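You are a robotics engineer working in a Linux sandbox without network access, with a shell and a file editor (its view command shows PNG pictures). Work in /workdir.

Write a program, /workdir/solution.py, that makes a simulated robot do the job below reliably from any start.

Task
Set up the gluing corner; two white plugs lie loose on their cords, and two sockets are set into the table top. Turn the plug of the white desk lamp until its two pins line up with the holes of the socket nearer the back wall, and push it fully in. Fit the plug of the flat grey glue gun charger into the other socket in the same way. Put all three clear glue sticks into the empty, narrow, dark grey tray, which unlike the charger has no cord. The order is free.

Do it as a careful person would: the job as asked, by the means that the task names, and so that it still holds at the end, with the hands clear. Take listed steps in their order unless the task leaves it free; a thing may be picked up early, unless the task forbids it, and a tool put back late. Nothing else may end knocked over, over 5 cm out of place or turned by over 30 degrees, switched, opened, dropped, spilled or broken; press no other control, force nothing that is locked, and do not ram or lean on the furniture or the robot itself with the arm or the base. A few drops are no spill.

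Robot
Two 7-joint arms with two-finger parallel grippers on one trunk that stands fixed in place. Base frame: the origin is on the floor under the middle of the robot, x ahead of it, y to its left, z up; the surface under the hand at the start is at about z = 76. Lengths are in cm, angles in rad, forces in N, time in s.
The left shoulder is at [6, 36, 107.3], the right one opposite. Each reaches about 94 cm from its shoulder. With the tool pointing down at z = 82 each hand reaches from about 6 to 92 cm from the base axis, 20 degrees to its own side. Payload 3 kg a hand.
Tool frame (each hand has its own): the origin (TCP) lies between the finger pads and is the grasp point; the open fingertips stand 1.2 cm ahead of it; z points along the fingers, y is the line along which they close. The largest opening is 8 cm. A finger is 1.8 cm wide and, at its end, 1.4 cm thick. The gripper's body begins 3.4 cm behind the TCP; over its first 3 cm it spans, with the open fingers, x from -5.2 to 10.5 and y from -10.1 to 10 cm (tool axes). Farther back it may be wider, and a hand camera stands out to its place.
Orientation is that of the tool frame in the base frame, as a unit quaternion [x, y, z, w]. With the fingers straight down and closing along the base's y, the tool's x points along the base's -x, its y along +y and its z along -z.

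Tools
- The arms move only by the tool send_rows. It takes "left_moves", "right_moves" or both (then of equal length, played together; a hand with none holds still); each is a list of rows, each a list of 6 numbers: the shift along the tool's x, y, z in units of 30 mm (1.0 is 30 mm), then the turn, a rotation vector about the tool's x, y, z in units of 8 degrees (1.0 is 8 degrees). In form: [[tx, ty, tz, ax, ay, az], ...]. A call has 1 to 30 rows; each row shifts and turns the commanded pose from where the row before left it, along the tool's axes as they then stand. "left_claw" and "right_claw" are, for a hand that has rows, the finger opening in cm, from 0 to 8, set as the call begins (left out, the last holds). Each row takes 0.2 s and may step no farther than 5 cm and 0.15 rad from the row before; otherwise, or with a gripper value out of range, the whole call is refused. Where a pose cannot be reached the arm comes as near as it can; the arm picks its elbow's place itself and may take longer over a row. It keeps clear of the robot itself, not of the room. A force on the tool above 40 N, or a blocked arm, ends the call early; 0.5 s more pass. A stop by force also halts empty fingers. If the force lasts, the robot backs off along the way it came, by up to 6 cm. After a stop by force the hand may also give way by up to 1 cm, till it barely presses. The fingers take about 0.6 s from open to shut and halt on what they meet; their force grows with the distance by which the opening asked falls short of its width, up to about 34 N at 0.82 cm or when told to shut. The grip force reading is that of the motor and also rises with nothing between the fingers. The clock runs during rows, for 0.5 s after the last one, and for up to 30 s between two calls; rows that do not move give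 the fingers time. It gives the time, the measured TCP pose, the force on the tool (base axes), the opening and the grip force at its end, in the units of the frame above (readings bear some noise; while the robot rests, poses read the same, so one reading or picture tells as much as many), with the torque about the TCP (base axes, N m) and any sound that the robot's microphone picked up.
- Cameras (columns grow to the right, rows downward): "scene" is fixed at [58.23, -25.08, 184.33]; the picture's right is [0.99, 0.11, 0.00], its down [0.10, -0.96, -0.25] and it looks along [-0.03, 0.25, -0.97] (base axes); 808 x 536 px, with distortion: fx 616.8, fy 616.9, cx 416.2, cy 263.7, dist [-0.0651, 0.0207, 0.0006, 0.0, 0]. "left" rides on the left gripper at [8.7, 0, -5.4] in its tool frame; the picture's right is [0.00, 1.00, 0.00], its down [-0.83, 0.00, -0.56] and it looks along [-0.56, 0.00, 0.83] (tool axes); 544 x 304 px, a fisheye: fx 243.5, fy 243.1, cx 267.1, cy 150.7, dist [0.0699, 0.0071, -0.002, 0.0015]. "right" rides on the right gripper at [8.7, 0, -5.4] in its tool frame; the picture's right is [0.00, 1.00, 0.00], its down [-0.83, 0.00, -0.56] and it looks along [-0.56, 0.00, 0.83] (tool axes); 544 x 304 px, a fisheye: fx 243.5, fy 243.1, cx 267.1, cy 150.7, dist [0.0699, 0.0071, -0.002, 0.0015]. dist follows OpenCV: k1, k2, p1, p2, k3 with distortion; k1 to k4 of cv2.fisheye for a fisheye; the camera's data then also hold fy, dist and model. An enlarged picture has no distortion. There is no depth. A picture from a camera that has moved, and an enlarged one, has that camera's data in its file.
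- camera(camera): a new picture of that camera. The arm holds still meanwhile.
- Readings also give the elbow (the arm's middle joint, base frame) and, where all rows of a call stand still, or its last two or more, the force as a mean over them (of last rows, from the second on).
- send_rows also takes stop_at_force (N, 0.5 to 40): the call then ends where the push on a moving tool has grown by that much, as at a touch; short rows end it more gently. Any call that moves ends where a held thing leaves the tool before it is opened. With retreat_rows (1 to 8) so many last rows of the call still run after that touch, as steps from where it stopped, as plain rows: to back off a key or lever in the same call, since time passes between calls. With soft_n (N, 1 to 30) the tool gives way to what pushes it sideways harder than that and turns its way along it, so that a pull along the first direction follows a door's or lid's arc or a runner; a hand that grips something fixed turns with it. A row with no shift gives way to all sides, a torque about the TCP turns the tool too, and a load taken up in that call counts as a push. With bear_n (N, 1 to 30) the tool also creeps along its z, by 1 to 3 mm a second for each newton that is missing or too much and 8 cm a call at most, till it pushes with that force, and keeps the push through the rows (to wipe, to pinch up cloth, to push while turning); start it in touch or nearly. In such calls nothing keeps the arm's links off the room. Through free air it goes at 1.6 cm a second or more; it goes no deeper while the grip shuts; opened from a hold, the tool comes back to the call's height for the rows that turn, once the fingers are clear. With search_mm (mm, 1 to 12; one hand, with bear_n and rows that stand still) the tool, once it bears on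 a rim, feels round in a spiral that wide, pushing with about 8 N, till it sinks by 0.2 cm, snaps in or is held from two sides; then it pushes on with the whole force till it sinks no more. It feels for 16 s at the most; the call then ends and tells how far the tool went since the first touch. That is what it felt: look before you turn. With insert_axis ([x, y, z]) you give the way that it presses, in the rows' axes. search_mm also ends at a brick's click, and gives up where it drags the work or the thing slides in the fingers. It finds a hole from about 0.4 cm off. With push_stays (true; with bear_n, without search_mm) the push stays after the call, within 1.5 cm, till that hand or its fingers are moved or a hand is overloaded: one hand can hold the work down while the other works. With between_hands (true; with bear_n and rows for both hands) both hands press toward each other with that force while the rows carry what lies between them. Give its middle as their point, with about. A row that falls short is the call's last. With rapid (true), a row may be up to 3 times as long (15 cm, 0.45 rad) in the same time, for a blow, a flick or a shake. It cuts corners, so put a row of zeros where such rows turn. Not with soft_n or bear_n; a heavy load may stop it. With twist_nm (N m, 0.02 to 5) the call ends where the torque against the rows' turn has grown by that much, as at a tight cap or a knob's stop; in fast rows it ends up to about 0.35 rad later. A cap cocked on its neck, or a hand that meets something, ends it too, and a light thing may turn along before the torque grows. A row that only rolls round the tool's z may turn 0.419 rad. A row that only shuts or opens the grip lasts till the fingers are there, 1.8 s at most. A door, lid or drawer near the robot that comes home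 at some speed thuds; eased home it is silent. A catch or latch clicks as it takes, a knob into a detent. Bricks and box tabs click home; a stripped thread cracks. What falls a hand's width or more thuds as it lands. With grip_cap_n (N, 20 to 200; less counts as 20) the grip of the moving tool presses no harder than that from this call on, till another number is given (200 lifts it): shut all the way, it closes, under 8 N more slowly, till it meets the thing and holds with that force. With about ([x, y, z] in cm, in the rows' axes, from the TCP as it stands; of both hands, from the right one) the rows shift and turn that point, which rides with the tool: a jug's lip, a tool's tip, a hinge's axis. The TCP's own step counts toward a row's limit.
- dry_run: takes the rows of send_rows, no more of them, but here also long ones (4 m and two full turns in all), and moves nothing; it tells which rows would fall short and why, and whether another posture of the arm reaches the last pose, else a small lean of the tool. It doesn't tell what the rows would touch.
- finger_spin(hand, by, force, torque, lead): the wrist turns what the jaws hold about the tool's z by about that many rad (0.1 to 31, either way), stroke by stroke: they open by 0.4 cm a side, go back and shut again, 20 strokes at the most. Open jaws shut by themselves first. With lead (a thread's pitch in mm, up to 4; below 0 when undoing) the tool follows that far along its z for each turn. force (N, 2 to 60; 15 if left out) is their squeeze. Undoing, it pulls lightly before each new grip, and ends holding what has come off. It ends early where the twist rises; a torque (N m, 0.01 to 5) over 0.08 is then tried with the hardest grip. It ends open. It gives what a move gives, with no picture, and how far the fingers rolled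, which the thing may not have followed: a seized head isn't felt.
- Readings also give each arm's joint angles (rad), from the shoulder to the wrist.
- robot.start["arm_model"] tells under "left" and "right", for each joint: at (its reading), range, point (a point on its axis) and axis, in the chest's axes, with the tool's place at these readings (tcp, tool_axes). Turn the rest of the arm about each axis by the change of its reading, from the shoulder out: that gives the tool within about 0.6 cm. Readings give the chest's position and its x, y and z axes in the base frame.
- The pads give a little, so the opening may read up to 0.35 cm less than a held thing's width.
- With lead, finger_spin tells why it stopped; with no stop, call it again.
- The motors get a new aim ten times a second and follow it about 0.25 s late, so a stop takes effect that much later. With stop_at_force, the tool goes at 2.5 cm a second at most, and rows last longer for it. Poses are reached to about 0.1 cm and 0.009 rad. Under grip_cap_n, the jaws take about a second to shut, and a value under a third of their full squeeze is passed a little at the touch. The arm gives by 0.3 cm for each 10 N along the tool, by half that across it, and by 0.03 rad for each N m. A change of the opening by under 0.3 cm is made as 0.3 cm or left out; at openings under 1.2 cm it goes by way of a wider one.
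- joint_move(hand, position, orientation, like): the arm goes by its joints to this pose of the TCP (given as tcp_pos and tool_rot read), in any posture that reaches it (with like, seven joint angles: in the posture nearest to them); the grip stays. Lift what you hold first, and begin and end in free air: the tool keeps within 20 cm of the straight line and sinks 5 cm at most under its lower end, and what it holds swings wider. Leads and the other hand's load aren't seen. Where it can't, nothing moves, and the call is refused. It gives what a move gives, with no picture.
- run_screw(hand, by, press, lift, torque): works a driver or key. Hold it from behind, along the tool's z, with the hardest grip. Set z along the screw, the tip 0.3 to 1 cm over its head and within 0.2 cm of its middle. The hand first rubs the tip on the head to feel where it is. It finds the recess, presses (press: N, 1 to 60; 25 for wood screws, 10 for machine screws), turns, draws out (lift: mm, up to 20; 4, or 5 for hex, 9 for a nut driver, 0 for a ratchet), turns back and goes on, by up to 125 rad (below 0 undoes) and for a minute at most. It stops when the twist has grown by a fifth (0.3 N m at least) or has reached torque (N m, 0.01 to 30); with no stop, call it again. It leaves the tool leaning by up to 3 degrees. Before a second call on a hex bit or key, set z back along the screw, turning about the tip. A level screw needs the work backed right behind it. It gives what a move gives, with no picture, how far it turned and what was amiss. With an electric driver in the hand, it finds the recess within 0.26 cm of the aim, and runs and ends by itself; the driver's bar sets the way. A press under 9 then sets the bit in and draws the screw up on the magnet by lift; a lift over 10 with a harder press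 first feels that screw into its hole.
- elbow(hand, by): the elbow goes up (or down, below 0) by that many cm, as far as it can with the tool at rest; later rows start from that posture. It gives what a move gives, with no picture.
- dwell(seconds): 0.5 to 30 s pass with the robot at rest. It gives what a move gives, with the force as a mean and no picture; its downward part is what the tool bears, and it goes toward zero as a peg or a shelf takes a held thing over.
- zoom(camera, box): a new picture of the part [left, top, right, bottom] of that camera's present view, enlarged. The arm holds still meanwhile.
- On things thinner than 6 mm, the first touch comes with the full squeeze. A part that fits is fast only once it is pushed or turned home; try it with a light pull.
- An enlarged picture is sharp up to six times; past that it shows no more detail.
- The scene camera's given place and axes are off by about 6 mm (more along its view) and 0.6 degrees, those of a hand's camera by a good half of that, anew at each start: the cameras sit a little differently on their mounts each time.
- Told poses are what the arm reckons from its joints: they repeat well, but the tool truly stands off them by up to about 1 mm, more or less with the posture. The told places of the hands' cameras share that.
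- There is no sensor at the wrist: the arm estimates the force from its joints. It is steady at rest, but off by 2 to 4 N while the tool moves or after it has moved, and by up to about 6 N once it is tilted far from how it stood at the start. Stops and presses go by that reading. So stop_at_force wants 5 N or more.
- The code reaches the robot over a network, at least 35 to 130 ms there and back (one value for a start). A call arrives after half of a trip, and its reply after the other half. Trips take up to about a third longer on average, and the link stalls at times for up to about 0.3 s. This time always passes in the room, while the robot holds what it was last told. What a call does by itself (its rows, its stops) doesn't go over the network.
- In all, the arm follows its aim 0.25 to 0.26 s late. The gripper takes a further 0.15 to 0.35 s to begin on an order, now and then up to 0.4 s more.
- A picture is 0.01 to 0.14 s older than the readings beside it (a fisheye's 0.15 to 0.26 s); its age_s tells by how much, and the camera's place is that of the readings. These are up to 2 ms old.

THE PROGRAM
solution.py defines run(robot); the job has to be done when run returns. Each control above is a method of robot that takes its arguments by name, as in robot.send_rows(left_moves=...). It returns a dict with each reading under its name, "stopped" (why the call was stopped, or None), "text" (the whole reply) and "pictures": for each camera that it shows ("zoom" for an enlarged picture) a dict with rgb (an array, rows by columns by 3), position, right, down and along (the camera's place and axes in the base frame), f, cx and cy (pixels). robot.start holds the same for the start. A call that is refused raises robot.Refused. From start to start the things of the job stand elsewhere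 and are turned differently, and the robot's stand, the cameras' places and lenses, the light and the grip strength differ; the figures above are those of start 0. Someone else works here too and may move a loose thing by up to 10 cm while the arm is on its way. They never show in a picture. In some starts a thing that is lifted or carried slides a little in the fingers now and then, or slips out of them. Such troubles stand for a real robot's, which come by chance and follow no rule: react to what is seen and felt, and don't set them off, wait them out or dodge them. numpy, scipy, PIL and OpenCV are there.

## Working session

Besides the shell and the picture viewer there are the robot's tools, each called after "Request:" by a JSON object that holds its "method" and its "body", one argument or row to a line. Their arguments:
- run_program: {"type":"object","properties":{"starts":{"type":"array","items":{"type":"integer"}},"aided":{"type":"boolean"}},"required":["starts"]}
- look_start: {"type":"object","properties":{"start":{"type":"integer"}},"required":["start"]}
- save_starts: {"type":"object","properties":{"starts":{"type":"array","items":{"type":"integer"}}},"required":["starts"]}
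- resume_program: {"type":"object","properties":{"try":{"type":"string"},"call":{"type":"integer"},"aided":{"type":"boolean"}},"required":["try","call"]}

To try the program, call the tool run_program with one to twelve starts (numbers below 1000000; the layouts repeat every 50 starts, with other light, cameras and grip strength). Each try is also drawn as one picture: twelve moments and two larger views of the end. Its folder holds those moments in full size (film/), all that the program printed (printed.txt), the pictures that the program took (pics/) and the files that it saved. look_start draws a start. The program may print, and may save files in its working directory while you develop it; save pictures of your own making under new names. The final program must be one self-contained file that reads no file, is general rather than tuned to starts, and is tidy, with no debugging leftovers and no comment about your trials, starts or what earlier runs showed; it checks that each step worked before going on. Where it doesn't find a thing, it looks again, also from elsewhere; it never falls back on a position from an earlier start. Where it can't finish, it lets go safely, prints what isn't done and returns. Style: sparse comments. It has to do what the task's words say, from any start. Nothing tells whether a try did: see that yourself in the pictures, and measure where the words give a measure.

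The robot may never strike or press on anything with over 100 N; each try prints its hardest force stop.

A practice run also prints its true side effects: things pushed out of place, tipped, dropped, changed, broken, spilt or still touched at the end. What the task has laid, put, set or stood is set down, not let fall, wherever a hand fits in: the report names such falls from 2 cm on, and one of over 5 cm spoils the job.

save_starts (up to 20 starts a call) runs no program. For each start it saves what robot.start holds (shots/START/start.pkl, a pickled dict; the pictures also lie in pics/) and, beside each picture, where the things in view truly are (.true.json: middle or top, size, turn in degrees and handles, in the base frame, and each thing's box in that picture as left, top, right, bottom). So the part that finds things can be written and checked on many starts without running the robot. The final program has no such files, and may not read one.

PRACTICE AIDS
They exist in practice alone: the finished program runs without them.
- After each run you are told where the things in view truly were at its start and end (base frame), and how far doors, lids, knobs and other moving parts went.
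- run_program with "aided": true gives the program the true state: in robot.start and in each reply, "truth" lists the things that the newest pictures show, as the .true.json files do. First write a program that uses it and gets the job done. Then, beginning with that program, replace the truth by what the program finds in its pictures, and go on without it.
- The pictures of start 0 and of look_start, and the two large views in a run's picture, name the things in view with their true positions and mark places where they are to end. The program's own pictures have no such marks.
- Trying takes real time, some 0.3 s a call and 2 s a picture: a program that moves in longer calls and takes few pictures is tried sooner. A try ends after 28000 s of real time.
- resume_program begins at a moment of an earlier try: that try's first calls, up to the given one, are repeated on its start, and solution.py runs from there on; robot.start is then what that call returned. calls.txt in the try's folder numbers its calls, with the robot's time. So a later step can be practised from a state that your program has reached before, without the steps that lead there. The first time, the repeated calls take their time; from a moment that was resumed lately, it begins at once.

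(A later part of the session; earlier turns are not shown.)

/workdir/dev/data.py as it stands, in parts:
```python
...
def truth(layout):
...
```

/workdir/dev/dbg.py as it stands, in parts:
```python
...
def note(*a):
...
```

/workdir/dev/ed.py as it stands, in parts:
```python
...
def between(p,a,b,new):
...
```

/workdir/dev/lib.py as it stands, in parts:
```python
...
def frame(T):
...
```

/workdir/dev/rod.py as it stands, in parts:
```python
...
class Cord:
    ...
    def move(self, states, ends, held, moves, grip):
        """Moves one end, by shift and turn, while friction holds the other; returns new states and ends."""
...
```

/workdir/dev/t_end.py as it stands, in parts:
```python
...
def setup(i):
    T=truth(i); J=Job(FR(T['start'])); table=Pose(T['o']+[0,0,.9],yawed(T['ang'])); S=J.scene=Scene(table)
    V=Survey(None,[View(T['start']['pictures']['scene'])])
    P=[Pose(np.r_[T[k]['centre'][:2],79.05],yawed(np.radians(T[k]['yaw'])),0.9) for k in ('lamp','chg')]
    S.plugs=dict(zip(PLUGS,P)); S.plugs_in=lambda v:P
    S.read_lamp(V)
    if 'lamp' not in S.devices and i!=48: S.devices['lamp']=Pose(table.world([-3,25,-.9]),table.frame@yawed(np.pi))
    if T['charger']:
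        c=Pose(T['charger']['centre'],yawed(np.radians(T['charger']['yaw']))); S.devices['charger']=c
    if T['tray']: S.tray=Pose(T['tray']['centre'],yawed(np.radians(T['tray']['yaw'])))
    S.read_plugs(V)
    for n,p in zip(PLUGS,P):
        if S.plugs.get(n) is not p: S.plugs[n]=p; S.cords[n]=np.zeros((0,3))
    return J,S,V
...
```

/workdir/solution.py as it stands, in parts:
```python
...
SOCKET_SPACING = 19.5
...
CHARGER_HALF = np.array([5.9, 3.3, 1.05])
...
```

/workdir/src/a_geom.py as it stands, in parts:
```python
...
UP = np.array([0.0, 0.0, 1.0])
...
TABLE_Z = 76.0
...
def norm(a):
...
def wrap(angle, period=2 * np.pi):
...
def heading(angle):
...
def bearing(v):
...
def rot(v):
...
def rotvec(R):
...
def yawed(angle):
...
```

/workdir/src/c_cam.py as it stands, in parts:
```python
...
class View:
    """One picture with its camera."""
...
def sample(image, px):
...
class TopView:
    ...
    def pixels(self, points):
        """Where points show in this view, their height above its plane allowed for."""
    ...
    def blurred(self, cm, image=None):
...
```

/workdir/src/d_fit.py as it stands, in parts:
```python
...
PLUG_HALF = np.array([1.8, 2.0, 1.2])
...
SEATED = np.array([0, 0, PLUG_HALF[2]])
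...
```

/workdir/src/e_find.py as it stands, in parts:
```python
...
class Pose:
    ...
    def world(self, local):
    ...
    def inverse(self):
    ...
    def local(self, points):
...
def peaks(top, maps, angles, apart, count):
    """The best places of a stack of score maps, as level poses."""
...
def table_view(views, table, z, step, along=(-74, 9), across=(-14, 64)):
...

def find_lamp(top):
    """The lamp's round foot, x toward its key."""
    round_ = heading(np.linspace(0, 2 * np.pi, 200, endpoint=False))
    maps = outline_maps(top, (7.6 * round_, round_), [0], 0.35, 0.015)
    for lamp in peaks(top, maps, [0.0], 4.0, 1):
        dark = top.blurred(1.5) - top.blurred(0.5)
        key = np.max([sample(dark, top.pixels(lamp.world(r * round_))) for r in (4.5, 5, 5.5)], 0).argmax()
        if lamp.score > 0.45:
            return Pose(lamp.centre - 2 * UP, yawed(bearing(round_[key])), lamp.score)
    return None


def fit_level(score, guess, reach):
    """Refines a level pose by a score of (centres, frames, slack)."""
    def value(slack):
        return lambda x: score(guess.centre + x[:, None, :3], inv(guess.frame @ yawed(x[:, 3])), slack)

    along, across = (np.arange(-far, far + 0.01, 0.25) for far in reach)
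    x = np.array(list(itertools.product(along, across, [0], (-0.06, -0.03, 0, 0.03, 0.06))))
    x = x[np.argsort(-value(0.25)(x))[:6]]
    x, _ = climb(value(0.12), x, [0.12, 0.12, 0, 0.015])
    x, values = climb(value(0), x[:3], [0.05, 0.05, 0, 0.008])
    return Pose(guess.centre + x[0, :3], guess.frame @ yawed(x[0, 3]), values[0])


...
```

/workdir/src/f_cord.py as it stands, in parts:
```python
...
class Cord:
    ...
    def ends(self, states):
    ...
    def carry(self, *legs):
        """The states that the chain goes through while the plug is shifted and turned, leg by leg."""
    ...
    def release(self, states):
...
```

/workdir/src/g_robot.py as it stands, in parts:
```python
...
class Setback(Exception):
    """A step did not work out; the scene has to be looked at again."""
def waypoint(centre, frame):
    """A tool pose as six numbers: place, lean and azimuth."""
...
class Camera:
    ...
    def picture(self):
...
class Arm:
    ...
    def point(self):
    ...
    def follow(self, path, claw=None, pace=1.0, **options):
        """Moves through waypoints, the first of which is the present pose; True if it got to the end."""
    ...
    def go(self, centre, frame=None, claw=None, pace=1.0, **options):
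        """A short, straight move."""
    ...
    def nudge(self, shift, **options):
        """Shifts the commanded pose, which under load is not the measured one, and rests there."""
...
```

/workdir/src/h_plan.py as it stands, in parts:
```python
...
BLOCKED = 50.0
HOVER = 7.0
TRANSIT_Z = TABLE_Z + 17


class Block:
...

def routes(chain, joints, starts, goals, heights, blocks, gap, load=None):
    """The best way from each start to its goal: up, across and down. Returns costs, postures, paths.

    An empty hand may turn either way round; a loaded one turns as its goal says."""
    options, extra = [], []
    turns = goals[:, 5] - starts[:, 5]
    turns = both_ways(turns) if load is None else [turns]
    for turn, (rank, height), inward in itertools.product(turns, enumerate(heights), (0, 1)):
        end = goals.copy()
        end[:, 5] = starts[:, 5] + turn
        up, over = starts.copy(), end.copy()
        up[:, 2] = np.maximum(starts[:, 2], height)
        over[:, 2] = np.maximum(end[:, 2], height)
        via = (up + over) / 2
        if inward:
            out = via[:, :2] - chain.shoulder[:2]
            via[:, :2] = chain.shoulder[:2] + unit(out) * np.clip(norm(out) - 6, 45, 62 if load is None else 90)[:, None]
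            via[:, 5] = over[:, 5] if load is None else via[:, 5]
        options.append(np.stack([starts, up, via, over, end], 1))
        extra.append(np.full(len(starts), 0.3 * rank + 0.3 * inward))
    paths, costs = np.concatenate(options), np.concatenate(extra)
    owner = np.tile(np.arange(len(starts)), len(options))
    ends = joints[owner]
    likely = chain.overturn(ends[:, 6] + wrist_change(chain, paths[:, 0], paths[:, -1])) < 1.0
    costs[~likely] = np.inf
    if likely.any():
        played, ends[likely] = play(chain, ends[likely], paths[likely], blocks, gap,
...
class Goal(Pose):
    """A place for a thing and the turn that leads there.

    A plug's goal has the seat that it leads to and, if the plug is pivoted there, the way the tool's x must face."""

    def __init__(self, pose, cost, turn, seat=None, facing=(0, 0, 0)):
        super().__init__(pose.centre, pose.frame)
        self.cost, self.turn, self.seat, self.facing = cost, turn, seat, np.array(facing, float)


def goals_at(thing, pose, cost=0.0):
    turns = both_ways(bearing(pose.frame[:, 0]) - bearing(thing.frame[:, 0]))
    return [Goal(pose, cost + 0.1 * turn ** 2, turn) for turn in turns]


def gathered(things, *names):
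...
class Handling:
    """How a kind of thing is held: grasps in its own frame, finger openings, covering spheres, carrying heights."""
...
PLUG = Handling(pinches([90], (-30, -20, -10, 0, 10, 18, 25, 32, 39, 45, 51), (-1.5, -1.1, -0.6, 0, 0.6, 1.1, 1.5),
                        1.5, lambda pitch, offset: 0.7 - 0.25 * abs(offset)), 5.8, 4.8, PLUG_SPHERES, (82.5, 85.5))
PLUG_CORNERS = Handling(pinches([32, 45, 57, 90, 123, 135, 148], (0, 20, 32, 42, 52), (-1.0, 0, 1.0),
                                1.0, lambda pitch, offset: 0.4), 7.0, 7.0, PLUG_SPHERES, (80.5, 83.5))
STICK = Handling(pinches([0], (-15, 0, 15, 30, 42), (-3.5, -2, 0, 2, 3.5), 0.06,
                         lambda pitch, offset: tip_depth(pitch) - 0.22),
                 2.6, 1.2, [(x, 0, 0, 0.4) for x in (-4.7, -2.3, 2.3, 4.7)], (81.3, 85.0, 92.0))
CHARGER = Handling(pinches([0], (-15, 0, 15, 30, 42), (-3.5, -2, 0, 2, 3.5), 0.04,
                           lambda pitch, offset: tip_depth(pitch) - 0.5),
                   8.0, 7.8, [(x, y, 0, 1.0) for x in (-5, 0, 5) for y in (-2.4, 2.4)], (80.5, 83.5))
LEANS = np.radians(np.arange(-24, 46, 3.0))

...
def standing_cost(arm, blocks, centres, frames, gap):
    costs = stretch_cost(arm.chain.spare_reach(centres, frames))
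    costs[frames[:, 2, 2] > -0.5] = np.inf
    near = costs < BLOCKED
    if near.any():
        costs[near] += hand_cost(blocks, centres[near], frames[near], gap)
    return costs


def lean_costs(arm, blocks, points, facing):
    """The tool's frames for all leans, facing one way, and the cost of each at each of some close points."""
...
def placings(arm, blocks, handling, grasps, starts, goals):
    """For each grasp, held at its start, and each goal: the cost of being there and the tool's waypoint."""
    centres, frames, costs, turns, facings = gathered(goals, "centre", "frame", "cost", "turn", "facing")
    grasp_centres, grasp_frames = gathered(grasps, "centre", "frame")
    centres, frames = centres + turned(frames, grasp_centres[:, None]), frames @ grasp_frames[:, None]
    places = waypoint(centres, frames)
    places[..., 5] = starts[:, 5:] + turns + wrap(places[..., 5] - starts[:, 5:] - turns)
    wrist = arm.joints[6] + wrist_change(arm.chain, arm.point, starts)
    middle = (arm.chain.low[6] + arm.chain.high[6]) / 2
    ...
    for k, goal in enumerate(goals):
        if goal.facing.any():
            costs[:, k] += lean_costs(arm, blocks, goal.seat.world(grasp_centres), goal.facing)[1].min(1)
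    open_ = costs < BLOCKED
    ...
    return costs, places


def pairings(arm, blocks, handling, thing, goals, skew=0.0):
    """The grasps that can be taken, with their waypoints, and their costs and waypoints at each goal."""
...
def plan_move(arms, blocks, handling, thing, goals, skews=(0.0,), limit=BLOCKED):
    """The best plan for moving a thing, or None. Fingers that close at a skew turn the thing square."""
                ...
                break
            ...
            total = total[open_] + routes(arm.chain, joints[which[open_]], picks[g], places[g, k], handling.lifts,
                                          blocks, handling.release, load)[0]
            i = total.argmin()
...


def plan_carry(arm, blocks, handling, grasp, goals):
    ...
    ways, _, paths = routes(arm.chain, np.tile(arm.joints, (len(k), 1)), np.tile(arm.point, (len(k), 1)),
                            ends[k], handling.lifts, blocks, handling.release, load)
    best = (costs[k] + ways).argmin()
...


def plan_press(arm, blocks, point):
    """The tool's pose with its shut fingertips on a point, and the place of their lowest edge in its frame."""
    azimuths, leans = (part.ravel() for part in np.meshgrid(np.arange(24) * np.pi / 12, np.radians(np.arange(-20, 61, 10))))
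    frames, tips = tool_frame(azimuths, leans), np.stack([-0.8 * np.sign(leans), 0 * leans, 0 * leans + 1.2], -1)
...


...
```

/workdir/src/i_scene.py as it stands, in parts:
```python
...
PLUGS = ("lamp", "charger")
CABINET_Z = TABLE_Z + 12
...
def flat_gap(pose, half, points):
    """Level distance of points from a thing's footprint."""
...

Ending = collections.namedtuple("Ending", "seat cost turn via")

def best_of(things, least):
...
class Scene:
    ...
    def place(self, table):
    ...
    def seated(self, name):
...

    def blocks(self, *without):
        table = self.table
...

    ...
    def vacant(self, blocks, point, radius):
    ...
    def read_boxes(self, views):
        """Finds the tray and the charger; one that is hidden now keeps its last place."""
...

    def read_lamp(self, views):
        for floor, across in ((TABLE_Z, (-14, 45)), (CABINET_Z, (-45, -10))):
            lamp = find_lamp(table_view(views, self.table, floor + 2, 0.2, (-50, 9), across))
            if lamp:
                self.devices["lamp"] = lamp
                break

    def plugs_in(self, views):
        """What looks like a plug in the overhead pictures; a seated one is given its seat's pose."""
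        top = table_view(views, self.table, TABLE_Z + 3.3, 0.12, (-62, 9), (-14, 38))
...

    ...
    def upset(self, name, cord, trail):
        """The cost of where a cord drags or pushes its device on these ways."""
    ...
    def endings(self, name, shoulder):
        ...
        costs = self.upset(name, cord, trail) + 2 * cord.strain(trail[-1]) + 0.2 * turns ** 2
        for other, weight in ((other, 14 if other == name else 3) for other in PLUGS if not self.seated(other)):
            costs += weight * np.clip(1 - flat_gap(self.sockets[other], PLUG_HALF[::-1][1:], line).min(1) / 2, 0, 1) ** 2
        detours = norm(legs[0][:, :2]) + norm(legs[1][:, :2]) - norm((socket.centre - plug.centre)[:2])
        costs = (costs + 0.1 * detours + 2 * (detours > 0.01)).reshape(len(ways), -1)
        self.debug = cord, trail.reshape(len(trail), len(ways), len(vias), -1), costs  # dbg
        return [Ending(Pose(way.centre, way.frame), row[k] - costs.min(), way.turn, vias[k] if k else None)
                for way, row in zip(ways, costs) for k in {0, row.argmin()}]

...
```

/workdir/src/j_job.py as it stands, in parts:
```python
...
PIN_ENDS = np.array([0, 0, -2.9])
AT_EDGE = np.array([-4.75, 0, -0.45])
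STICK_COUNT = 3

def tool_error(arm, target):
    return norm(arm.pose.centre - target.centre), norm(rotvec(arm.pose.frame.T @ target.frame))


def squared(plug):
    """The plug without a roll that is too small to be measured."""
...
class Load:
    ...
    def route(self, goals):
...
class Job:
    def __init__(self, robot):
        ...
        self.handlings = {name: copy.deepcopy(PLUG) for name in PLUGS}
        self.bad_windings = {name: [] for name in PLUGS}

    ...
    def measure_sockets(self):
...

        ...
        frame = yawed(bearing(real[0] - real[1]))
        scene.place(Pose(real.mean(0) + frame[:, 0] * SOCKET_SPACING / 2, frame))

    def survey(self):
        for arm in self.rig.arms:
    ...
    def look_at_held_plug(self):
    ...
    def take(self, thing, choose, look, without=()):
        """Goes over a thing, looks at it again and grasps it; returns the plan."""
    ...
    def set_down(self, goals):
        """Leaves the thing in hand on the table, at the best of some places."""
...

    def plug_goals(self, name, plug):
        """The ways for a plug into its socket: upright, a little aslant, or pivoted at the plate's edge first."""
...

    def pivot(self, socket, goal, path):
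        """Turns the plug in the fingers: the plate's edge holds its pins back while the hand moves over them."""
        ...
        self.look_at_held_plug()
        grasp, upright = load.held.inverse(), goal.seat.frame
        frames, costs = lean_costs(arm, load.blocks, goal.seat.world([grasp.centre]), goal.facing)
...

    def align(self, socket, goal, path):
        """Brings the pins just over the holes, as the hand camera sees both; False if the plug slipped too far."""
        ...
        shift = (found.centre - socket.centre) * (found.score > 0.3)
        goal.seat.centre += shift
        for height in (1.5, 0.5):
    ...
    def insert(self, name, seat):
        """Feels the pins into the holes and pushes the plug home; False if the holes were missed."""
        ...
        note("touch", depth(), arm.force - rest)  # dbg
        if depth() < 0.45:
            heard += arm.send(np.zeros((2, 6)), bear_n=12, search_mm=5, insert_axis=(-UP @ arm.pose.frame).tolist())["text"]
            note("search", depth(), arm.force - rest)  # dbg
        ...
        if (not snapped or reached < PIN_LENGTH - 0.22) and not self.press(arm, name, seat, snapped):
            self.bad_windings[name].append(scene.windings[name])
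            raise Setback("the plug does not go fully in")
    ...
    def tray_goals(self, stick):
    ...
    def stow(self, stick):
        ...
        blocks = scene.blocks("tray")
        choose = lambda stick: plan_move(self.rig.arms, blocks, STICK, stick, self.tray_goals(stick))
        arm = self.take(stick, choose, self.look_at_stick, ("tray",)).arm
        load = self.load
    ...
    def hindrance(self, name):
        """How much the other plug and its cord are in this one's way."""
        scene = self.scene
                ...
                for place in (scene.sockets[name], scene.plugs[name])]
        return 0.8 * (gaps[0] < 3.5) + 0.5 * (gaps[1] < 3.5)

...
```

View /workdir/dev/a.png

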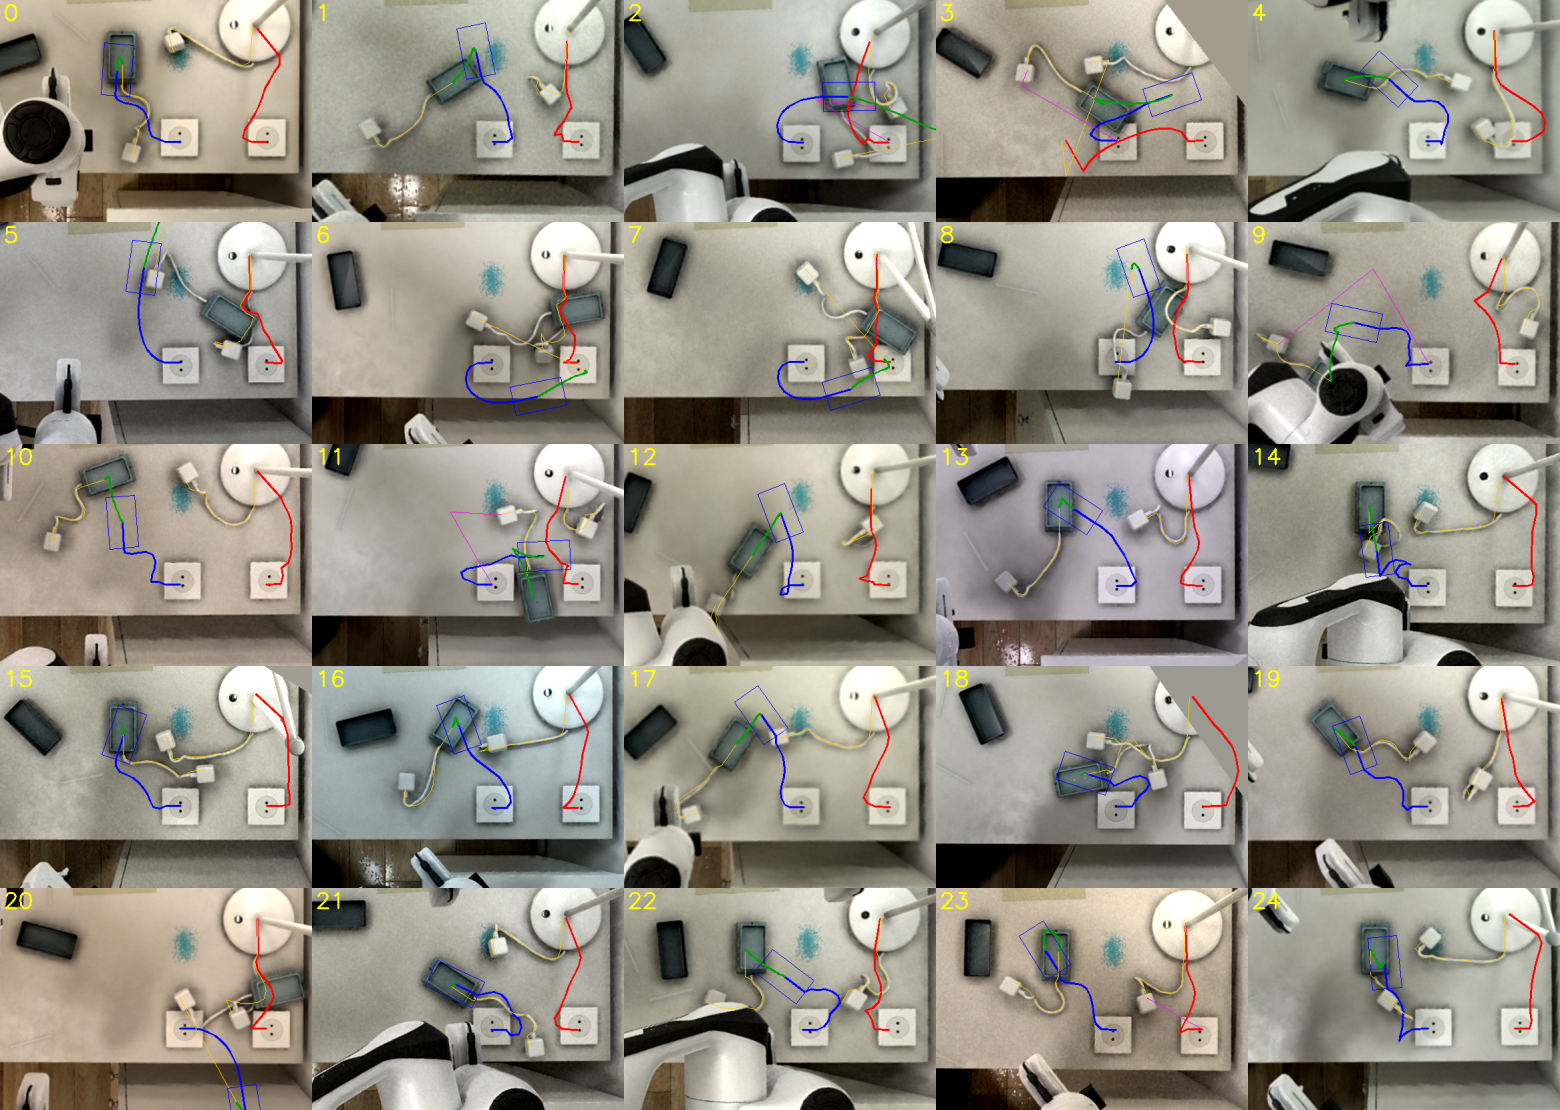

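```bash
cd /workdir/dev && cat > t_lamp.py <<'E'
from replay import *
def one(i):
    T=truth(i); table=Pose(T['o']+[0,0,.9],yawed(T['ang'])); V=[View(T['start']['pictures']['scene'])]; o=[]
    for floor, across in ((TABLE_Z, (-14, 45)), (CABINET_Z, (-45, -10))):
        l=find_lamp(table_view(V, table, floor + 2, 0.2, (-50, 9), across))
        o.append('-' if not l else '%.2f %s %d'%(l.score,table.local(l.centre)[:2].round(1),np.degrees(wrap(bearing(l.frame[:,0])-T['ang']))))
    return '%d %s'%(i,' / '.join(o))
print(' | '.join(one(i) for i in range(50)))
E
python3 t_lamp.py
```

```text
0 0.83 [-3.  26.2] 177 / - | 1 0.82 [-2.4 25.4] 179 / - | 2 0.85 [-3.8 24.4] 177 / 0.47 [-40.6 -19.2] 64 | 3 0.45 [-32.   -0.2] -169 / 0.51 [-33.8 -35.6] 82 | 4 0.85 [-4. 25.] -176 / 0.49 [-39.  -22.8] 6 | 5 0.87 [-3.6 24.6] -175 / - | 6 0.87 [-3.2 24.8] -177 / 0.45 [-29.2 -23.2] -172 | 7 0.84 [-3. 25.] -174 / - | 8 0.87 [-3.2 26.2] -176 / - | 9 0.81 [-2.4 24.4] -177 / - | 10 0.85 [-2.8 26.2] -174 / - | 11 0.86 [-2.4 25.6] -175 / 0.45 [-31.2 -31.4] -47 | 12 0.86 [-3.8 26.2] -177 / - | 13 0.84 [-3.2 25.2] 179 / - | 14 0.84 [-3.  24.4] 176 / - | 15 0.79 [-3.2 25. ] -177 / - | 16 0.85 [-2.6 25.8] 178 / 0.47 [-40.6 -28.4] -12 | 17 0.83 [-4.  25.2] 179 / - | 18 - / - | 19 0.86 [-2.8 25.4] -177 / 0.49 [-41.4 -36.2] 13 | 20 0.85 [-2. 25.] -176 / - | 21 0.85 [-3.2 26. ] 179 / 0.54 [-36.8 -19.2] 27 | 22 0.84 [-1.8 25.6] 177 / - | 23 0.86 [-3.8 23.6] -179 / 0.50 [-41.4 -35.4] 59 | 24 0.85 [-2.2 25.6] -176 / - | 25 0.86 [-3.6 25.6] -177 / - | 26 0.85 [-2.8 24.8] 30 / 0.53 [-32.4 -16.6] 68 | 27 0.83 [-1.6 24.6] 178 / - | 28 0.85 [-2.2 25. ] -174 / - | 29 0.82 [-4.2 25.6] 178 / - | 30 0.83 [-3.6 24.6] -179 / - | 31 0.85 [-3.6 24.2] 176 / - | 32 0.75 [-2. 25.] 179 / - | 33 0.85 [-1.2 25. ] -174 /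 - | 34 0.52 [-2.4 25.2] -178 / - | 35 0.68 [-3.6 23.4] 178 / - | 36 0.84 [-2.6 25. ] -178 / - | 37 0.84 [-3.  24.2] 179 / - | 38 0.83 [-4.  24.6] -179 / - | 39 0.82 [-4.  26.2] 178 / - | 40 0.55 [-4.  25.4] 116 / - | 41 0.77 [-2.6 25.4] -179 / - | 42 0.86 [-2.6 24.4] -174 / - | 43 0.84 [-4. 25.] 179 / - | 44 0.52 [-4.2 25.8] -177 / 0.45 [-43.6 -25.6] 86 | 45 0.83 [-4.2 25.8] -178 / - | 46 0.68 [-3.  24.6] 162 / - | 47 0.86 [-6.4 24.6] -179 / - | 48 - / 0.51 [-22. -21.] 139 | 49 0.86 [-4.2 25.8] 179 / -
```

```bash
cd /workdir && cat > /tmp/e3.py <<'E'
import sys; sys.path.insert(0,'dev'); from ed import *
between(E,"    for lamp in peaks(top, maps, [0.0], 4.0, 1):","def fit_level",'''    dark = top.blurred(1.5) - top.blurred(0.5)
    lamps = peaks(top, maps, [0.0], 4.0, 1)
    for lamp in lamps:
        key = np.max([sample(dark, top.pixels(lamp.world(r * round_))) for r in (4.5, 5, 5.5)], 0).argmax()
        lamp.centre, lamp.frame = lamp.centre - 2 * UP, yawed(bearing(round_[key]))
    return lamps


''')
sub(E,'def find_lamp(top):','def lamp_candidates(top):')
between(I,"    def read_lamp","    def plugs_in",'''    def read_lamp(self, views):
        lamps = [self.devices["lamp"]] if "lamp" in self.devices else []
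        for floor, across in ((TABLE_Z, (-14, 45)), (CABINET_Z, (-45, -10))):
            lamps += lamp_candidates(table_view(views, self.table, floor + 2, 0.2, (-50, 9), across))
        note("lamps", [(self.table.local(l.centre).round(1).tolist(), round(np.degrees(bearing(self.table.frame.T @ l.frame[:, 0]))), l.score) for l in lamps])  # dbg
        if best_of(lamps, 0.58):
            self.devices["lamp"] = best_of(lamps, 0.58)

''')
sub(J,'''        scene.place(Pose(real.mean(0) + frame[:, 0] * SOCKET_SPACING / 2, frame))
''','''        scene.place(Pose(real.mean(0) + frame[:, 0] * SOCKET_SPACING / 2, frame))
        scene.read_lamp([arm.camera.picture()])
''')
sub(I,'''        for other, weight in ((other, 14 if other == name else 3) for other in PLUGS if not self.seated(other)):
            costs += weight * np.clip(1 - flat_gap(self.sockets[other], PLUG_HALF[::-1][1:], line).min(1) / 2, 0, 1) ** 2
''','''        for other, place in self.sockets.items():
            weight = 14 if other == name else 3 * (not self.seated(other))
            costs += weight * np.clip(1 - flat_gap(place, PLUG_HALF[1::-1], line).min(1) / 2, 0, 1) ** 2
''')
sub('dev/t_end.py',"    if T['tray']:","    else: S.read_boxes(V)\n    if T['tray']:")
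E
python3 /tmp/e3.py; cd dev; export OMP_NUM_THREADS=1 OPENBLAS_NUM_THREADS=1; time python3 t_end.py "[2,3,5,6,7,8,20,26,28,32,33,35,38,39,41,43,44,45,47,49]" 5
```

```text
2 l 14.9: -298v=0 -298=1 61=4 -118=15 | c 1.1: -11=0 168=4 -191v=16 -191=17 0.1s
3 l 2.9: 171=0 -8=2 351=31 -188=33 | c 6.4: 95v=0 95=14 275v=15 275=16 0.1s
5 l 8.2: 193=0 13=6 -166=12 -346v=38 | c 7.5: 103v=0 103=5 283=13 -76v=22 0.1s
6 l 14.9: 88=0 268=7 -91=17 -271v=23 | c 2.4: 25=0 205=6 -334v=17 -154v=33 0.1s
7 l 1.4: 70=0 -109=3 -289v=40 -289=40 | c 4.9: 48v=0 228v=4 228=5 48=7 0.1s
8 l 5.6: 6=0 -173=2 -353=35 186=37 | c 0.9: -82=0 97=0 -262=3 277=3 0.1s
20 l 14.4: 66=0 246=5 -113=17 -293=26 | c 3.9: 61=0 241v=7 241=8 -298v=23 0.1s
26 l 6.9: -4=0 175=4 355=12 -184=20 | c 2.0: 77=0 -102=0 -282v=23 -282=26 0.0s
28 l 2.2: 72=0 252=4 -287=20 -107=29 | c 4.4: -163=0 16v=1 -343=16 16=28 0.1s
32 l 10.0: -23=0 -203=2 156=10 336=13 | c 6.0: -147v=0 212=0 -147=1 -327=2 0.1s
33 l 2.3: 112=0 292v=8 292=8 -247v=17 | c 7.1: 133=0 313=0 -46=9 -226=15 0.1s
35 l 0.6: -78=0 281=10 101v=12 -258=14 | c 8.2: 145=0 325=4 -214v=14 -34=17 0.1s
38 l 3.6: 194=0 14=2 -345=25 -165=40 | c 5.6: 134=0 -45=6 -225=22 314=38 0.1s
39 l 0.1: 30=0 -149=8 210v=28 210=29 | c 3.6: -9v=0 170=0 -9=4 350v=12 0.1s
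41 l 0.4: -3=0 -183=11 176v=18 356=22 | c 17.3: 87=0 267=1 -92=3 -272v=17 0.1s
43 l 0.8: 84=0 264=9 -95=26 -275v=35 | c 5.7: 68=0 248=3 -111=21 -291=22 0.1s
44 l 14.8: 76=0 -103=4 256v=7 -283v=30 | c 2.3: 78=0 -101=2 -281v=25 258v=32 0.1s
45 l 1.0: -68=0 -248=9 291=23 111=35 | c 14.1: 199=0 19=1 -160=2 -340v=18 0.1s
47 l 20.6: -80=0 279=5 -260=9 99=13 | c 1.5: -125=0 54v=7 54=12 -305=18 0.1s
49 l 15.7: 176=0 356=2 -3=4 -183=34 | c 2.1: -81=0 98=1 -261v=18 278v=19 0.1s
real	0m30.638s
user	0m54.773s
sys	0m1.787s
```

View /workdir/dev/a.png

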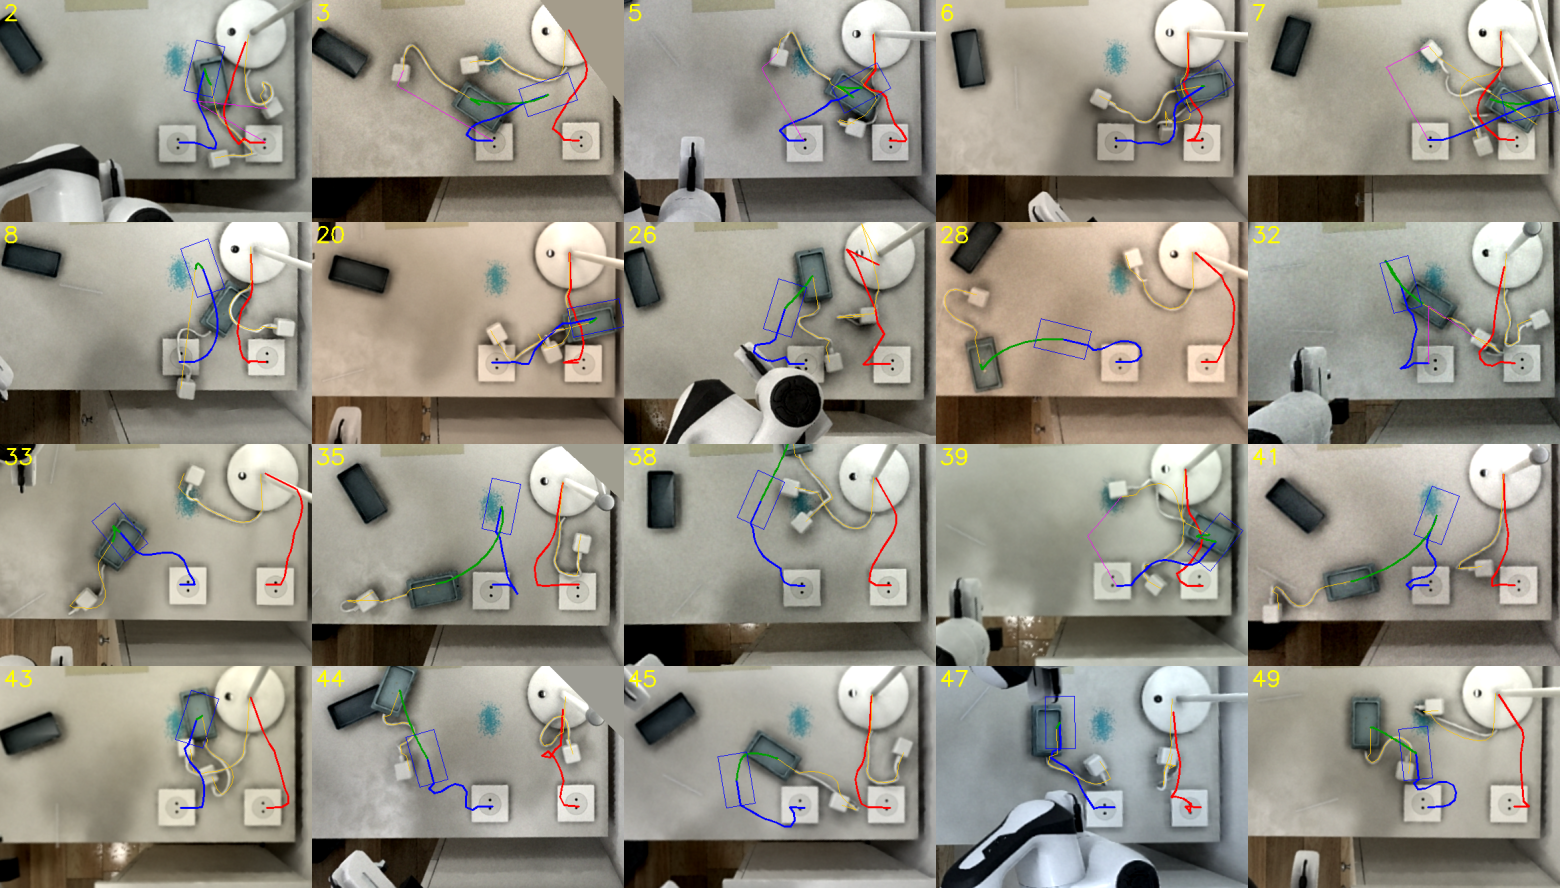

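```bash
cd /workdir && cat > /tmp/e4.py <<'E'
import sys; sys.path.insert(0,'dev'); from ed import *
# ---- planning
sub(H,'def routes(chain, joints, starts, goals, heights, blocks, gap, load=None):','def routes(chain, joints, starts, goals, heights, blocks, gap, load=None, vias=NOWHERE):')
sub(H,'''An empty hand may turn either way round; a loaded one turns as its goal says."""''','''An empty hand may turn either way round; a loaded one turns as its goal says, and passes its via point."""''')
sub(H,'''        options.append(np.stack([starts, up, via, over, end], 1))''','''        via[:, :2] = np.where(np.isnan(vias), via[:, :3], vias)[:, :2]
        options.append(np.stack([starts, up, via, over, end], 1))''')
sub(H,'TRANSIT_Z = TABLE_Z + 17\n','TRANSIT_Z = TABLE_Z + 17\nNOWHERE = np.full(3, np.nan)\n')
between(H,'    A plug\'s goal has the seat','def goals_at','''    A plug's goal belongs to an ending and, if the plug is pivoted there, has the way the tool's x must face."""

    def __init__(self, pose, cost, turn, ending=None, facing=(0, 0, 0)):
        super().__init__(pose.centre, pose.frame)
        self.cost, self.turn, self.ending, self.facing = cost, turn, ending, np.array(facing, float)
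        self.via = ending.via if ending else NOWHERE


''')
sub(H,'goal.seat.world(grasp_centres)','goal.ending.seat.world(grasp_centres)')
sub(H,'''                                          blocks, handling.release, load)[0]''','''                                          blocks, handling.release, load, gathered(goals, "via")[0][k])[0]''')
sub(H,'''ends[k], handling.lifts, blocks, handling.release, load)''','''ends[k], handling.lifts, blocks, handling.release, load, gathered(goals, "via")[0][k])''')
sub(H,'costs[frames[:, 2, 2] > -0.5] = np.inf','costs[frames[:, 2, 2] > -np.cos(MOST_LEAN)] = np.inf')
sub(H,'LEANS = np.radians(np.arange(-24, 46, 3.0))','LEANS, MOST_LEAN = np.radians(np.arange(-24, 49, 3.0)), np.radians(53)')
sub(H,'np.arange(-20, 61, 10)','np.arange(-20, 51, 10)')
between(H,'CHARGER = Handling','LEANS','''STICK_ASKEW = Handling(STICK.grasps, 5.0, STICK.release, STICK.spheres, STICK.lifts)
''')
# ---- scene
sub(I,'"seat cost turn via"','"seat cost start turn via"')
sub(I,'''        return [Ending(Pose(way.centre, way.frame), row[k] - costs.min(), way.turn, vias[k] if k else None)
                for way, row in zip(ways, costs) for k in {0, row.argmin()}]''','''        note("endings", costs.min(), [(round(np.degrees(w.turn)), row[0], row.min(), self.table.local(vias[row.argmin()])[:2]) for w, row in zip(ways, costs)])  # dbg
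        return [Ending(Pose(way.centre, way.frame, 1.0), row[k] - costs.min(), plug, way.turn, vias[k] if k else NOWHERE)
                for way, row in zip(ways, costs) for k in {0, row.argmin()}]''')
# ---- job
sub(J,'AT_EDGE = np.array([-4.75, 0, -0.45])','AT_EDGE = np.array([-5.0, 0, -0.55])\nLOOKOUTS = [(-62, 8), (-62, 40), (-38, 40), (-38, 8), (-14, 10)]')
sub(J,"self.bad_windings = {name: [] for name in PLUGS}","self.jams = []")
between(J,'    def plug_goals','    def pivot','''    def plug_goals(self, endings, plug):
        """The ways for a plug into its socket: upright, a little aslant, or pivoted at the plate's edge first."""
        outward, across, _ = self.scene.table.frame.T
        goals = []
        for ending in endings:
            seat = ending.seat
            turn = ending.turn - wrap(bearing(plug.frame[:, 0]) - bearing(ending.start.frame[:, 0]))
            cost = ending.cost + 6 * sum(max(tool_error(seat, jam)) < 1.5 for jam in self.jams)

            def pitched(pitch, pins):
                frame = rot(-across * pitch) @ seat.frame
                return Pose(pins - frame @ PIN_ENDS, frame)

            edge = seat.centre - SEATED + self.scene.table.frame @ AT_EDGE
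            goals += [Goal(pitched(pitch, seat.world(PIN_ENDS)), cost + 20 * abs(pitch), turn, ending)
                      for pitch in (0, -0.09, 0.09)]
            goals += [Goal(pitched(pitch, edge), cost + 5, turn, ending, facing)
                      for facing in (outward, -outward) for pitch in (0, 0.25, 0.5)]
        return goals

    def handier_goals(self, arm, blocks, name, endings, plug):
        """Places near a plug where it can be grasped squarely, even after its cord has sprung back."""
        scene, cord = self.scene, self.scene.cord(name)
        shifts = [np.zeros(3)] + [far * heading(way) for far in (3, 6, 9, 12) for way in np.arange(8) * np.pi / 4]
        moves = [shift + turn * UP for shift in shifts for turn in np.radians(np.arange(-90, 91, 30))
                 if scene.vacant(blocks, plug.centre + shift, 3.0)]
        if not moves:
            return []
        trail = cord.carry(np.array(moves))
        lasting = cord.ends(cord.release(trail[-1]))[:, 0] - cord.ends(cord.rest)[:, 0]
        efforts = norm(np.multiply(moves, [0.3, 0.3, 1])) + scene.upset(name, cord, trail)
        goals = []
        for k in np.argsort(efforts):
            poses = [Pose(plug.centre + move * [1, 1, 0], yawed(move[2]) @ plug.frame) for move in (lasting[k], moves[k])]
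            costs = []
            for pose in poses:
                if sum(costs) < BLOCKED:
                    costs.append(pairings(arm, blocks, PLUG, pose, self.plug_goals(endings, pose))[2].min(initial=np.inf))
            if sum(costs) < BLOCKED:
                goals.append(Goal(poses[1], np.mean(costs) + efforts[k] + 8, moves[k][2]))
                if len(goals) == 24:
                    break
        return goals

    def plan_plug(self, blocks, name, endings, plug):
        arms = self.rig.arms[:1]
        skews = np.radians([0, -11, 11, -22, 22])
        plan = plan_move(arms, blocks, self.handlings[name], plug, self.plug_goals(endings, plug), skews)
        if plan and plan.cost < 22:
            return plan
        goals = self.handier_goals(arms[0], blocks, name, endings, plug)
        return goals and plan_move(arms, blocks, PLUG_CORNERS, plug, goals, limit=plan.cost if plan else BLOCKED) or plan

    def connect(self, name):
        """Takes a plug to its socket and pushes it home."""
        scene, socket, own = self.scene, self.scene.sockets[name], [name + " plug"]
        if name == "charger" and scene.charger_gap(socket.centre) < 5:
            own.append("charger")
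        blocks, endings = scene.blocks(*own), scene.endings(name, self.rig.arms[0].chain.shoulder)
        plan = self.take(squared(scene.plugs[name]), lambda plug: self.plan_plug(blocks, name, endings, plug),
                         self.look_at_plug, own)
        arm, load = plan.arm, self.load
        if plan.handling is PLUG_CORNERS:
            return self.set_down([plan.goal])
        plan.grasp.score += 2
        self.look_at_held_plug()
        if norm(load.held.centre) > 2.2:
            raise Setback("the fingers hold the plug too near its edge")
        arm.go(arm.pose.centre + 2.5 * UP, pace=0.5)
        for _ in range(6):
            self.look_at_held_plug()
            goal, path = load.route(self.plug_goals(endings, load.pose))
            seat = goal.ending.seat
            endings = [Ending(seat, 0.0, seat, 0.0, NOWHERE)]
            note("pivot" if goal.facing.any() else "seat", "tilt", np.degrees(goal.tilt), "via", scene.table.local(goal.via))  # dbg
            if goal.facing.any():
                self.pivot(socket, goal, path)
            elif self.align(socket, goal, path) and self.insert(name, seat):
                return
            arm.go(arm.pose.centre + 3 * UP, pace=0.3)
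        raise Setback("the pins do not find the holes")

''')
between(J,"        grasp, upright = load.held.inverse()","    def align",'''        grasp, seat = load.held.inverse(), goal.ending.seat
        frames, costs = lean_costs(arm, load.blocks, seat.world([grasp.centre]), goal.facing)
        beyond = rot(0.25 * socket.frame[:, 1])
        shares = np.r_[0, np.linspace(0, 1, 7)][:, None]
        tools, plugs = (rot(shares * rotvec(beyond @ end @ start.T)) @ start
                        for start, end in ((arm.pose.frame, frames[costs.argmin()]), (load.pose.frame, seat.frame)))
        pins = socket.world(AT_EDGE + np.outer([0, 0.7, 0.85, 0.95, 0.95, 0.95, 0.95, 0.95], [1, 0, 0]))
        path = np.concatenate([[arm.point], waypoint(pins + plugs @ (grasp.centre - PIN_ENDS), tools)])
        path[:, 5] = np.unwrap(path[:, 5])
        arm.follow(path, pace=0.3)
        arm.nudge(np.zeros(3)); note("pivoted", arm.force, arm.pose.centre - path[-1, :3], "lean", np.degrees(np.arcsin(tools[[0, -1], 2, 0])), "rel", np.degrees(rotvec(tools[-1].T @ plugs[-1] @ load.held.frame.T)))  # dbg
        likely = tools[5].T @ plugs[5]
        load.held = Pose(-likely @ grasp.centre, likely)
        arm.go(arm.pose.centre - 1.0 * socket.frame[:, 0], pace=0.3)

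''')
sub(J,'goal.seat.centre += shift','goal.ending.seat.centre += shift')
sub(J,'self.bad_windings[name].append(scene.windings[name])','self.jams.append(seat)')
sub(J,'''def tool_error(arm, target):
    return norm(arm.pose.centre - target.centre), norm(rotvec(arm.pose.frame.T @ target.frame))''','''def difference(a, b):
    return norm(a.centre - b.centre), norm(rotvec(a.frame.T @ b.frame))''')
sub(J,'tool_error(seat, jam)','difference(seat, jam)')
sub(J,'tool_error(arm, ','difference(arm.pose, ',0)
sub(J,'''        if depth() < 0.45:
''','''        if depth() < -0.6:
            raise Setback("something lies on the socket")
        if depth() < 0.45:
''')
sub(J,'''        choose = lambda stick: plan_move(self.rig.arms, blocks, STICK, stick, self.tray_goals(stick))
''','''
        def choose(stick):
            arms, goals = self.rig.arms, self.tray_goals(stick)
            return (plan_move(arms, blocks, STICK, stick, goals)
                    or plan_move(arms, blocks, STICK_ASKEW, stick, goals, np.radians([-20, 20, -40, 40])))

''')
sub(I,'''    def blocks(self''','''    def charger_gap(self, points):
        return flat_gap(self.devices["charger"], CHARGER_HALF, points).min() if "charger" in self.devices else np.inf

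    def blocks(self''')
sub(J,'''        return 0.8 * (gaps[0] < 3.5) + 0.5 * (gaps[1] < 3.5)''','''        covered = name == "lamp" and not scene.seated("charger") and scene.charger_gap(
            np.array([scene.sockets[name].centre, *scene.cords[name]])) < 1
        return 0.8 * (gaps[0] < 3.5) + 0.5 * (gaps[1] < 3.5) + covered''')
sub(J,'"""How much the other plug and its cord are in this one\'s way."""','"""How much the other plug, its cord and the charger are in this one\'s way."""')
E
python3 /tmp/e4.py; cd dev; cat > t_plan.py <<'E'
from t_end import *
def plan(i):
    J,S,V=setup(i); out=[]; t=time.time(); arm=J.rig.arms[0]
    for n in PLUGS:
        own=[n+' plug']+(['charger'] if n=='charger' and S.charger_gap(S.sockets[n].centre)<5 else [])
        B=S.blocks(*own); P=S.plugs[n]; En=S.endings(n,arm.chain.shoulder)
        pl=J.plan_plug(B,n,En,P)
        out.append('NONE' if not pl else '%.1f p%d o%.1f t%d e%.0f%s'%(pl.cost,np.degrees(np.arcsin(pl.grasp.frame[2,0])),norm(pl.grasp.centre[:2]),np.degrees(pl.goal.turn),pl.goal.ending.cost if pl.goal.ending else -1,(' PIVOT' if pl.goal.facing.any() else '')+(' VIA' if not np.isnan(pl.goal.via[0]) else '')+(' FETCH %s'%S.table.local(pl.goal.centre)[:2].round() if pl.handling is PLUG_CORNERS else '')+(' skew %d'%np.degrees(pl.skew) if pl.skew else '')))
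    return '%d %s %.0fs'%(i,' | '.join(out),time.time()-t)
if __name__=='__main__':
  from multiprocessing import Pool
  with Pool(2) as p:
    for r in p.imap(plan,list(map(int,sys.argv[1:])) or range(50)): print(r,flush=True)
E
export OMP_NUM_THREADS=1 OPENBLAS_NUM_THREADS=1; time python3 t_plan.py
```

```text
0 6.1 p45 o0.6 t70 e0 skew 11 | 0.6 p10 o0.0 t106 e0 2s
1 NONE | 0.5 p0 o0.0 t58 e0 2s
2 NONE | 1.4 p10 o0.0 t-11 e0 1s
3 2.4 p-10 o0.6 t-8 e2 | 0.5 p0 o0.0 t95 e0 VIA 2s
4 7.5 p39 o0.6 t55 e0 | 0.9 p-10 o0.0 t20 e0 1s
5 21.2 p45 o0.0 t13 e6 | 0.6 p0 o0.0 t103 e0 VIA 2s
6 6.4 p-19 o0.0 t88 e0 PIVOT | 0.4 p0 o0.0 t25 e0 2s
7 NONE | 14.6 p52 o0.0 t29 e-1 FETCH [-29.  14.] 11s
8 9.5 p45 o0.6 t6 e0 skew 22 | 1.0 p32 o0.0 t-82 e0 1s
9 15.2 p51 o0.6 t-72 e2 skew -22 | 21.4 p0 o0.0 t-59 e-1 FETCH [-53.   5.] 14s
10 13.1 p39 o1.1 t58 e0 skew 22 | 0.6 p0 o0.0 t101 e0 2s
11 27.7 p45 o1.5 t-64 e3 skew -11 | 1.4 p-29 o0.0 t165 e0 VIA 4s
12 6.8 p45 o1.1 t-36 e0 | 0.5 p0 o0.0 t-70 e0 2s
13 6.8 p-10 o0.0 t150 e0 PIVOT | 0.5 p10 o0.0 t45 e0 2s
14 7.6 p-10 o0.6 t115 e0 PIVOT | 0.5 p0 o0.0 t111 e0 2s
15 1.5 p32 o0.0 t69 e0 | 0.4 p0 o0.0 t-5 e0 2s
16 1.3 p32 o0.0 t-8 e0 | 0.5 p0 o0.0 t94 e0 2s
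17 3.3 p32 o0.0 t168 e0 skew -11 | 0.3 p0 o0.0 t-18 e0 2s
18 1.1 p-19 o0.0 t5 e0 | 1.0 p-10 o0.0 t-105 e0 1s
19 6.0 p0 o0.0 t119 e0 PIVOT | 0.4 p0 o0.0 t-49 e0 2s
20 7.2 p45 o0.6 t66 e0 skew 11 | 0.5 p0 o0.0 t61 e0 2s
21 5.4 p32 o0.0 t80 e0 skew 11 | 0.9 p18 o0.0 t-97 e0 2s
22 6.2 p0 o0.0 t121 e0 PIVOT | 0.4 p0 o0.0 t22 e0 2s
23 5.9 p18 o0.0 t72 e0 PIVOT VIA | 0.6 p0 o0.0 t-150 e0 3s
24 6.1 p-10 o0.0 t131 e0 PIVOT | 0.5 p0 o0.0 t-141 e0 2s
25 4.1 p39 o0.0 t34 e0 skew 11 | 0.3 p0 o0.0 t11 e0 2s
26 1.6 p32 o0.0 t-4 e0 | 0.4 p0 o0.0 t77 e0 2s
27 5.3 p39 o0.0 t-22 e3 | 1.5 p32 o0.6 t35 e0 2s
28 16.3 p51 o1.1 t252 e4 skew -11 | 0.5 p0 o0.0 t-163 e0 2s
29 23.7 p45 o1.1 t284 e10 skew -11 | 0.4 p-10 o0.0 t-11 e0 6s
30 6.4 p-29 o0.6 t-68 e0 | 0.7 p18 o0.0 t116 e0 2s
31 9.9 p45 o0.6 t32 e3 skew 22 | 0.6 p0 o0.0 t125 e0 2s
32 NONE | 2.1 p18 o0.0 t-147 e0 VIA 1s
33 7.1 p-10 o0.0 t112 e0 PIVOT | 0.6 p0 o0.0 t133 e0 2s
34 7.7 p-10 o0.0 t66 e0 PIVOT | 1.2 p-10 o0.6 t122 e0 2s
35 7.7 p-29 o0.6 t-78 e0 skew -22 | 0.6 p10 o0.0 t145 e0 2s
36 1.1 p-29 o0.0 t5 e0 | 0.6 p10 o0.0 t27 e0 2s
37 2.3 p-19 o0.0 t-22 e2 | 3.9 p25 o0.0 t32 e0 skew 11 2s
38 11.0 p39 o0.6 t14 e2 skew 22 | 0.8 p-19 o0.0 t134 e0 1s
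39 1.5 p39 o0.0 t30 e0 | 0.8 p-19 o0.0 t-9 e0 VIA 2s
40 4.1 p45 o0.6 t39 e0 | 0.5 p0 o0.0 t53 e0 2s
41 0.4 p-10 o0.0 t-3 e0 | 0.6 p10 o0.0 t87 e0 2s
42 5.9 p45 o0.6 t9 e3 | 0.4 p0 o0.0 t-50 e0 2s
43 10.8 p-10 o0.6 t84 e0 PIVOT | 3.7 p18 o0.0 t68 e0 skew 11 2s
44 17.5 p41 o0.0 t-29 e-1 FETCH [-6.  8.] | 0.4 p0 o0.0 t78 e0 5s
45 12.2 p42 o0.0 t-29 e-1 FETCH [-2.  9.] | 0.7 p0 o0.0 t199 e0 5s
46 12.5 p-10 o1.1 t104 e0 PIVOT | 0.5 p0 o0.0 t32 e0 2s
47 1.4 p-29 o0.0 t-80 e0 | 0.5 p0 o0.0 t-125 e0 2s
48 13.7 p51 o0.6 t4 e0 skew -22 | 0.5 p0 o0.0 t42 e0 1s
49 18.6 p51 o1.5 t-3 e4 | 0.5 p0 o0.0 t-81 e0 2s
real	2m12.881s
user	4m12.897s
sys	0m6.422s
```

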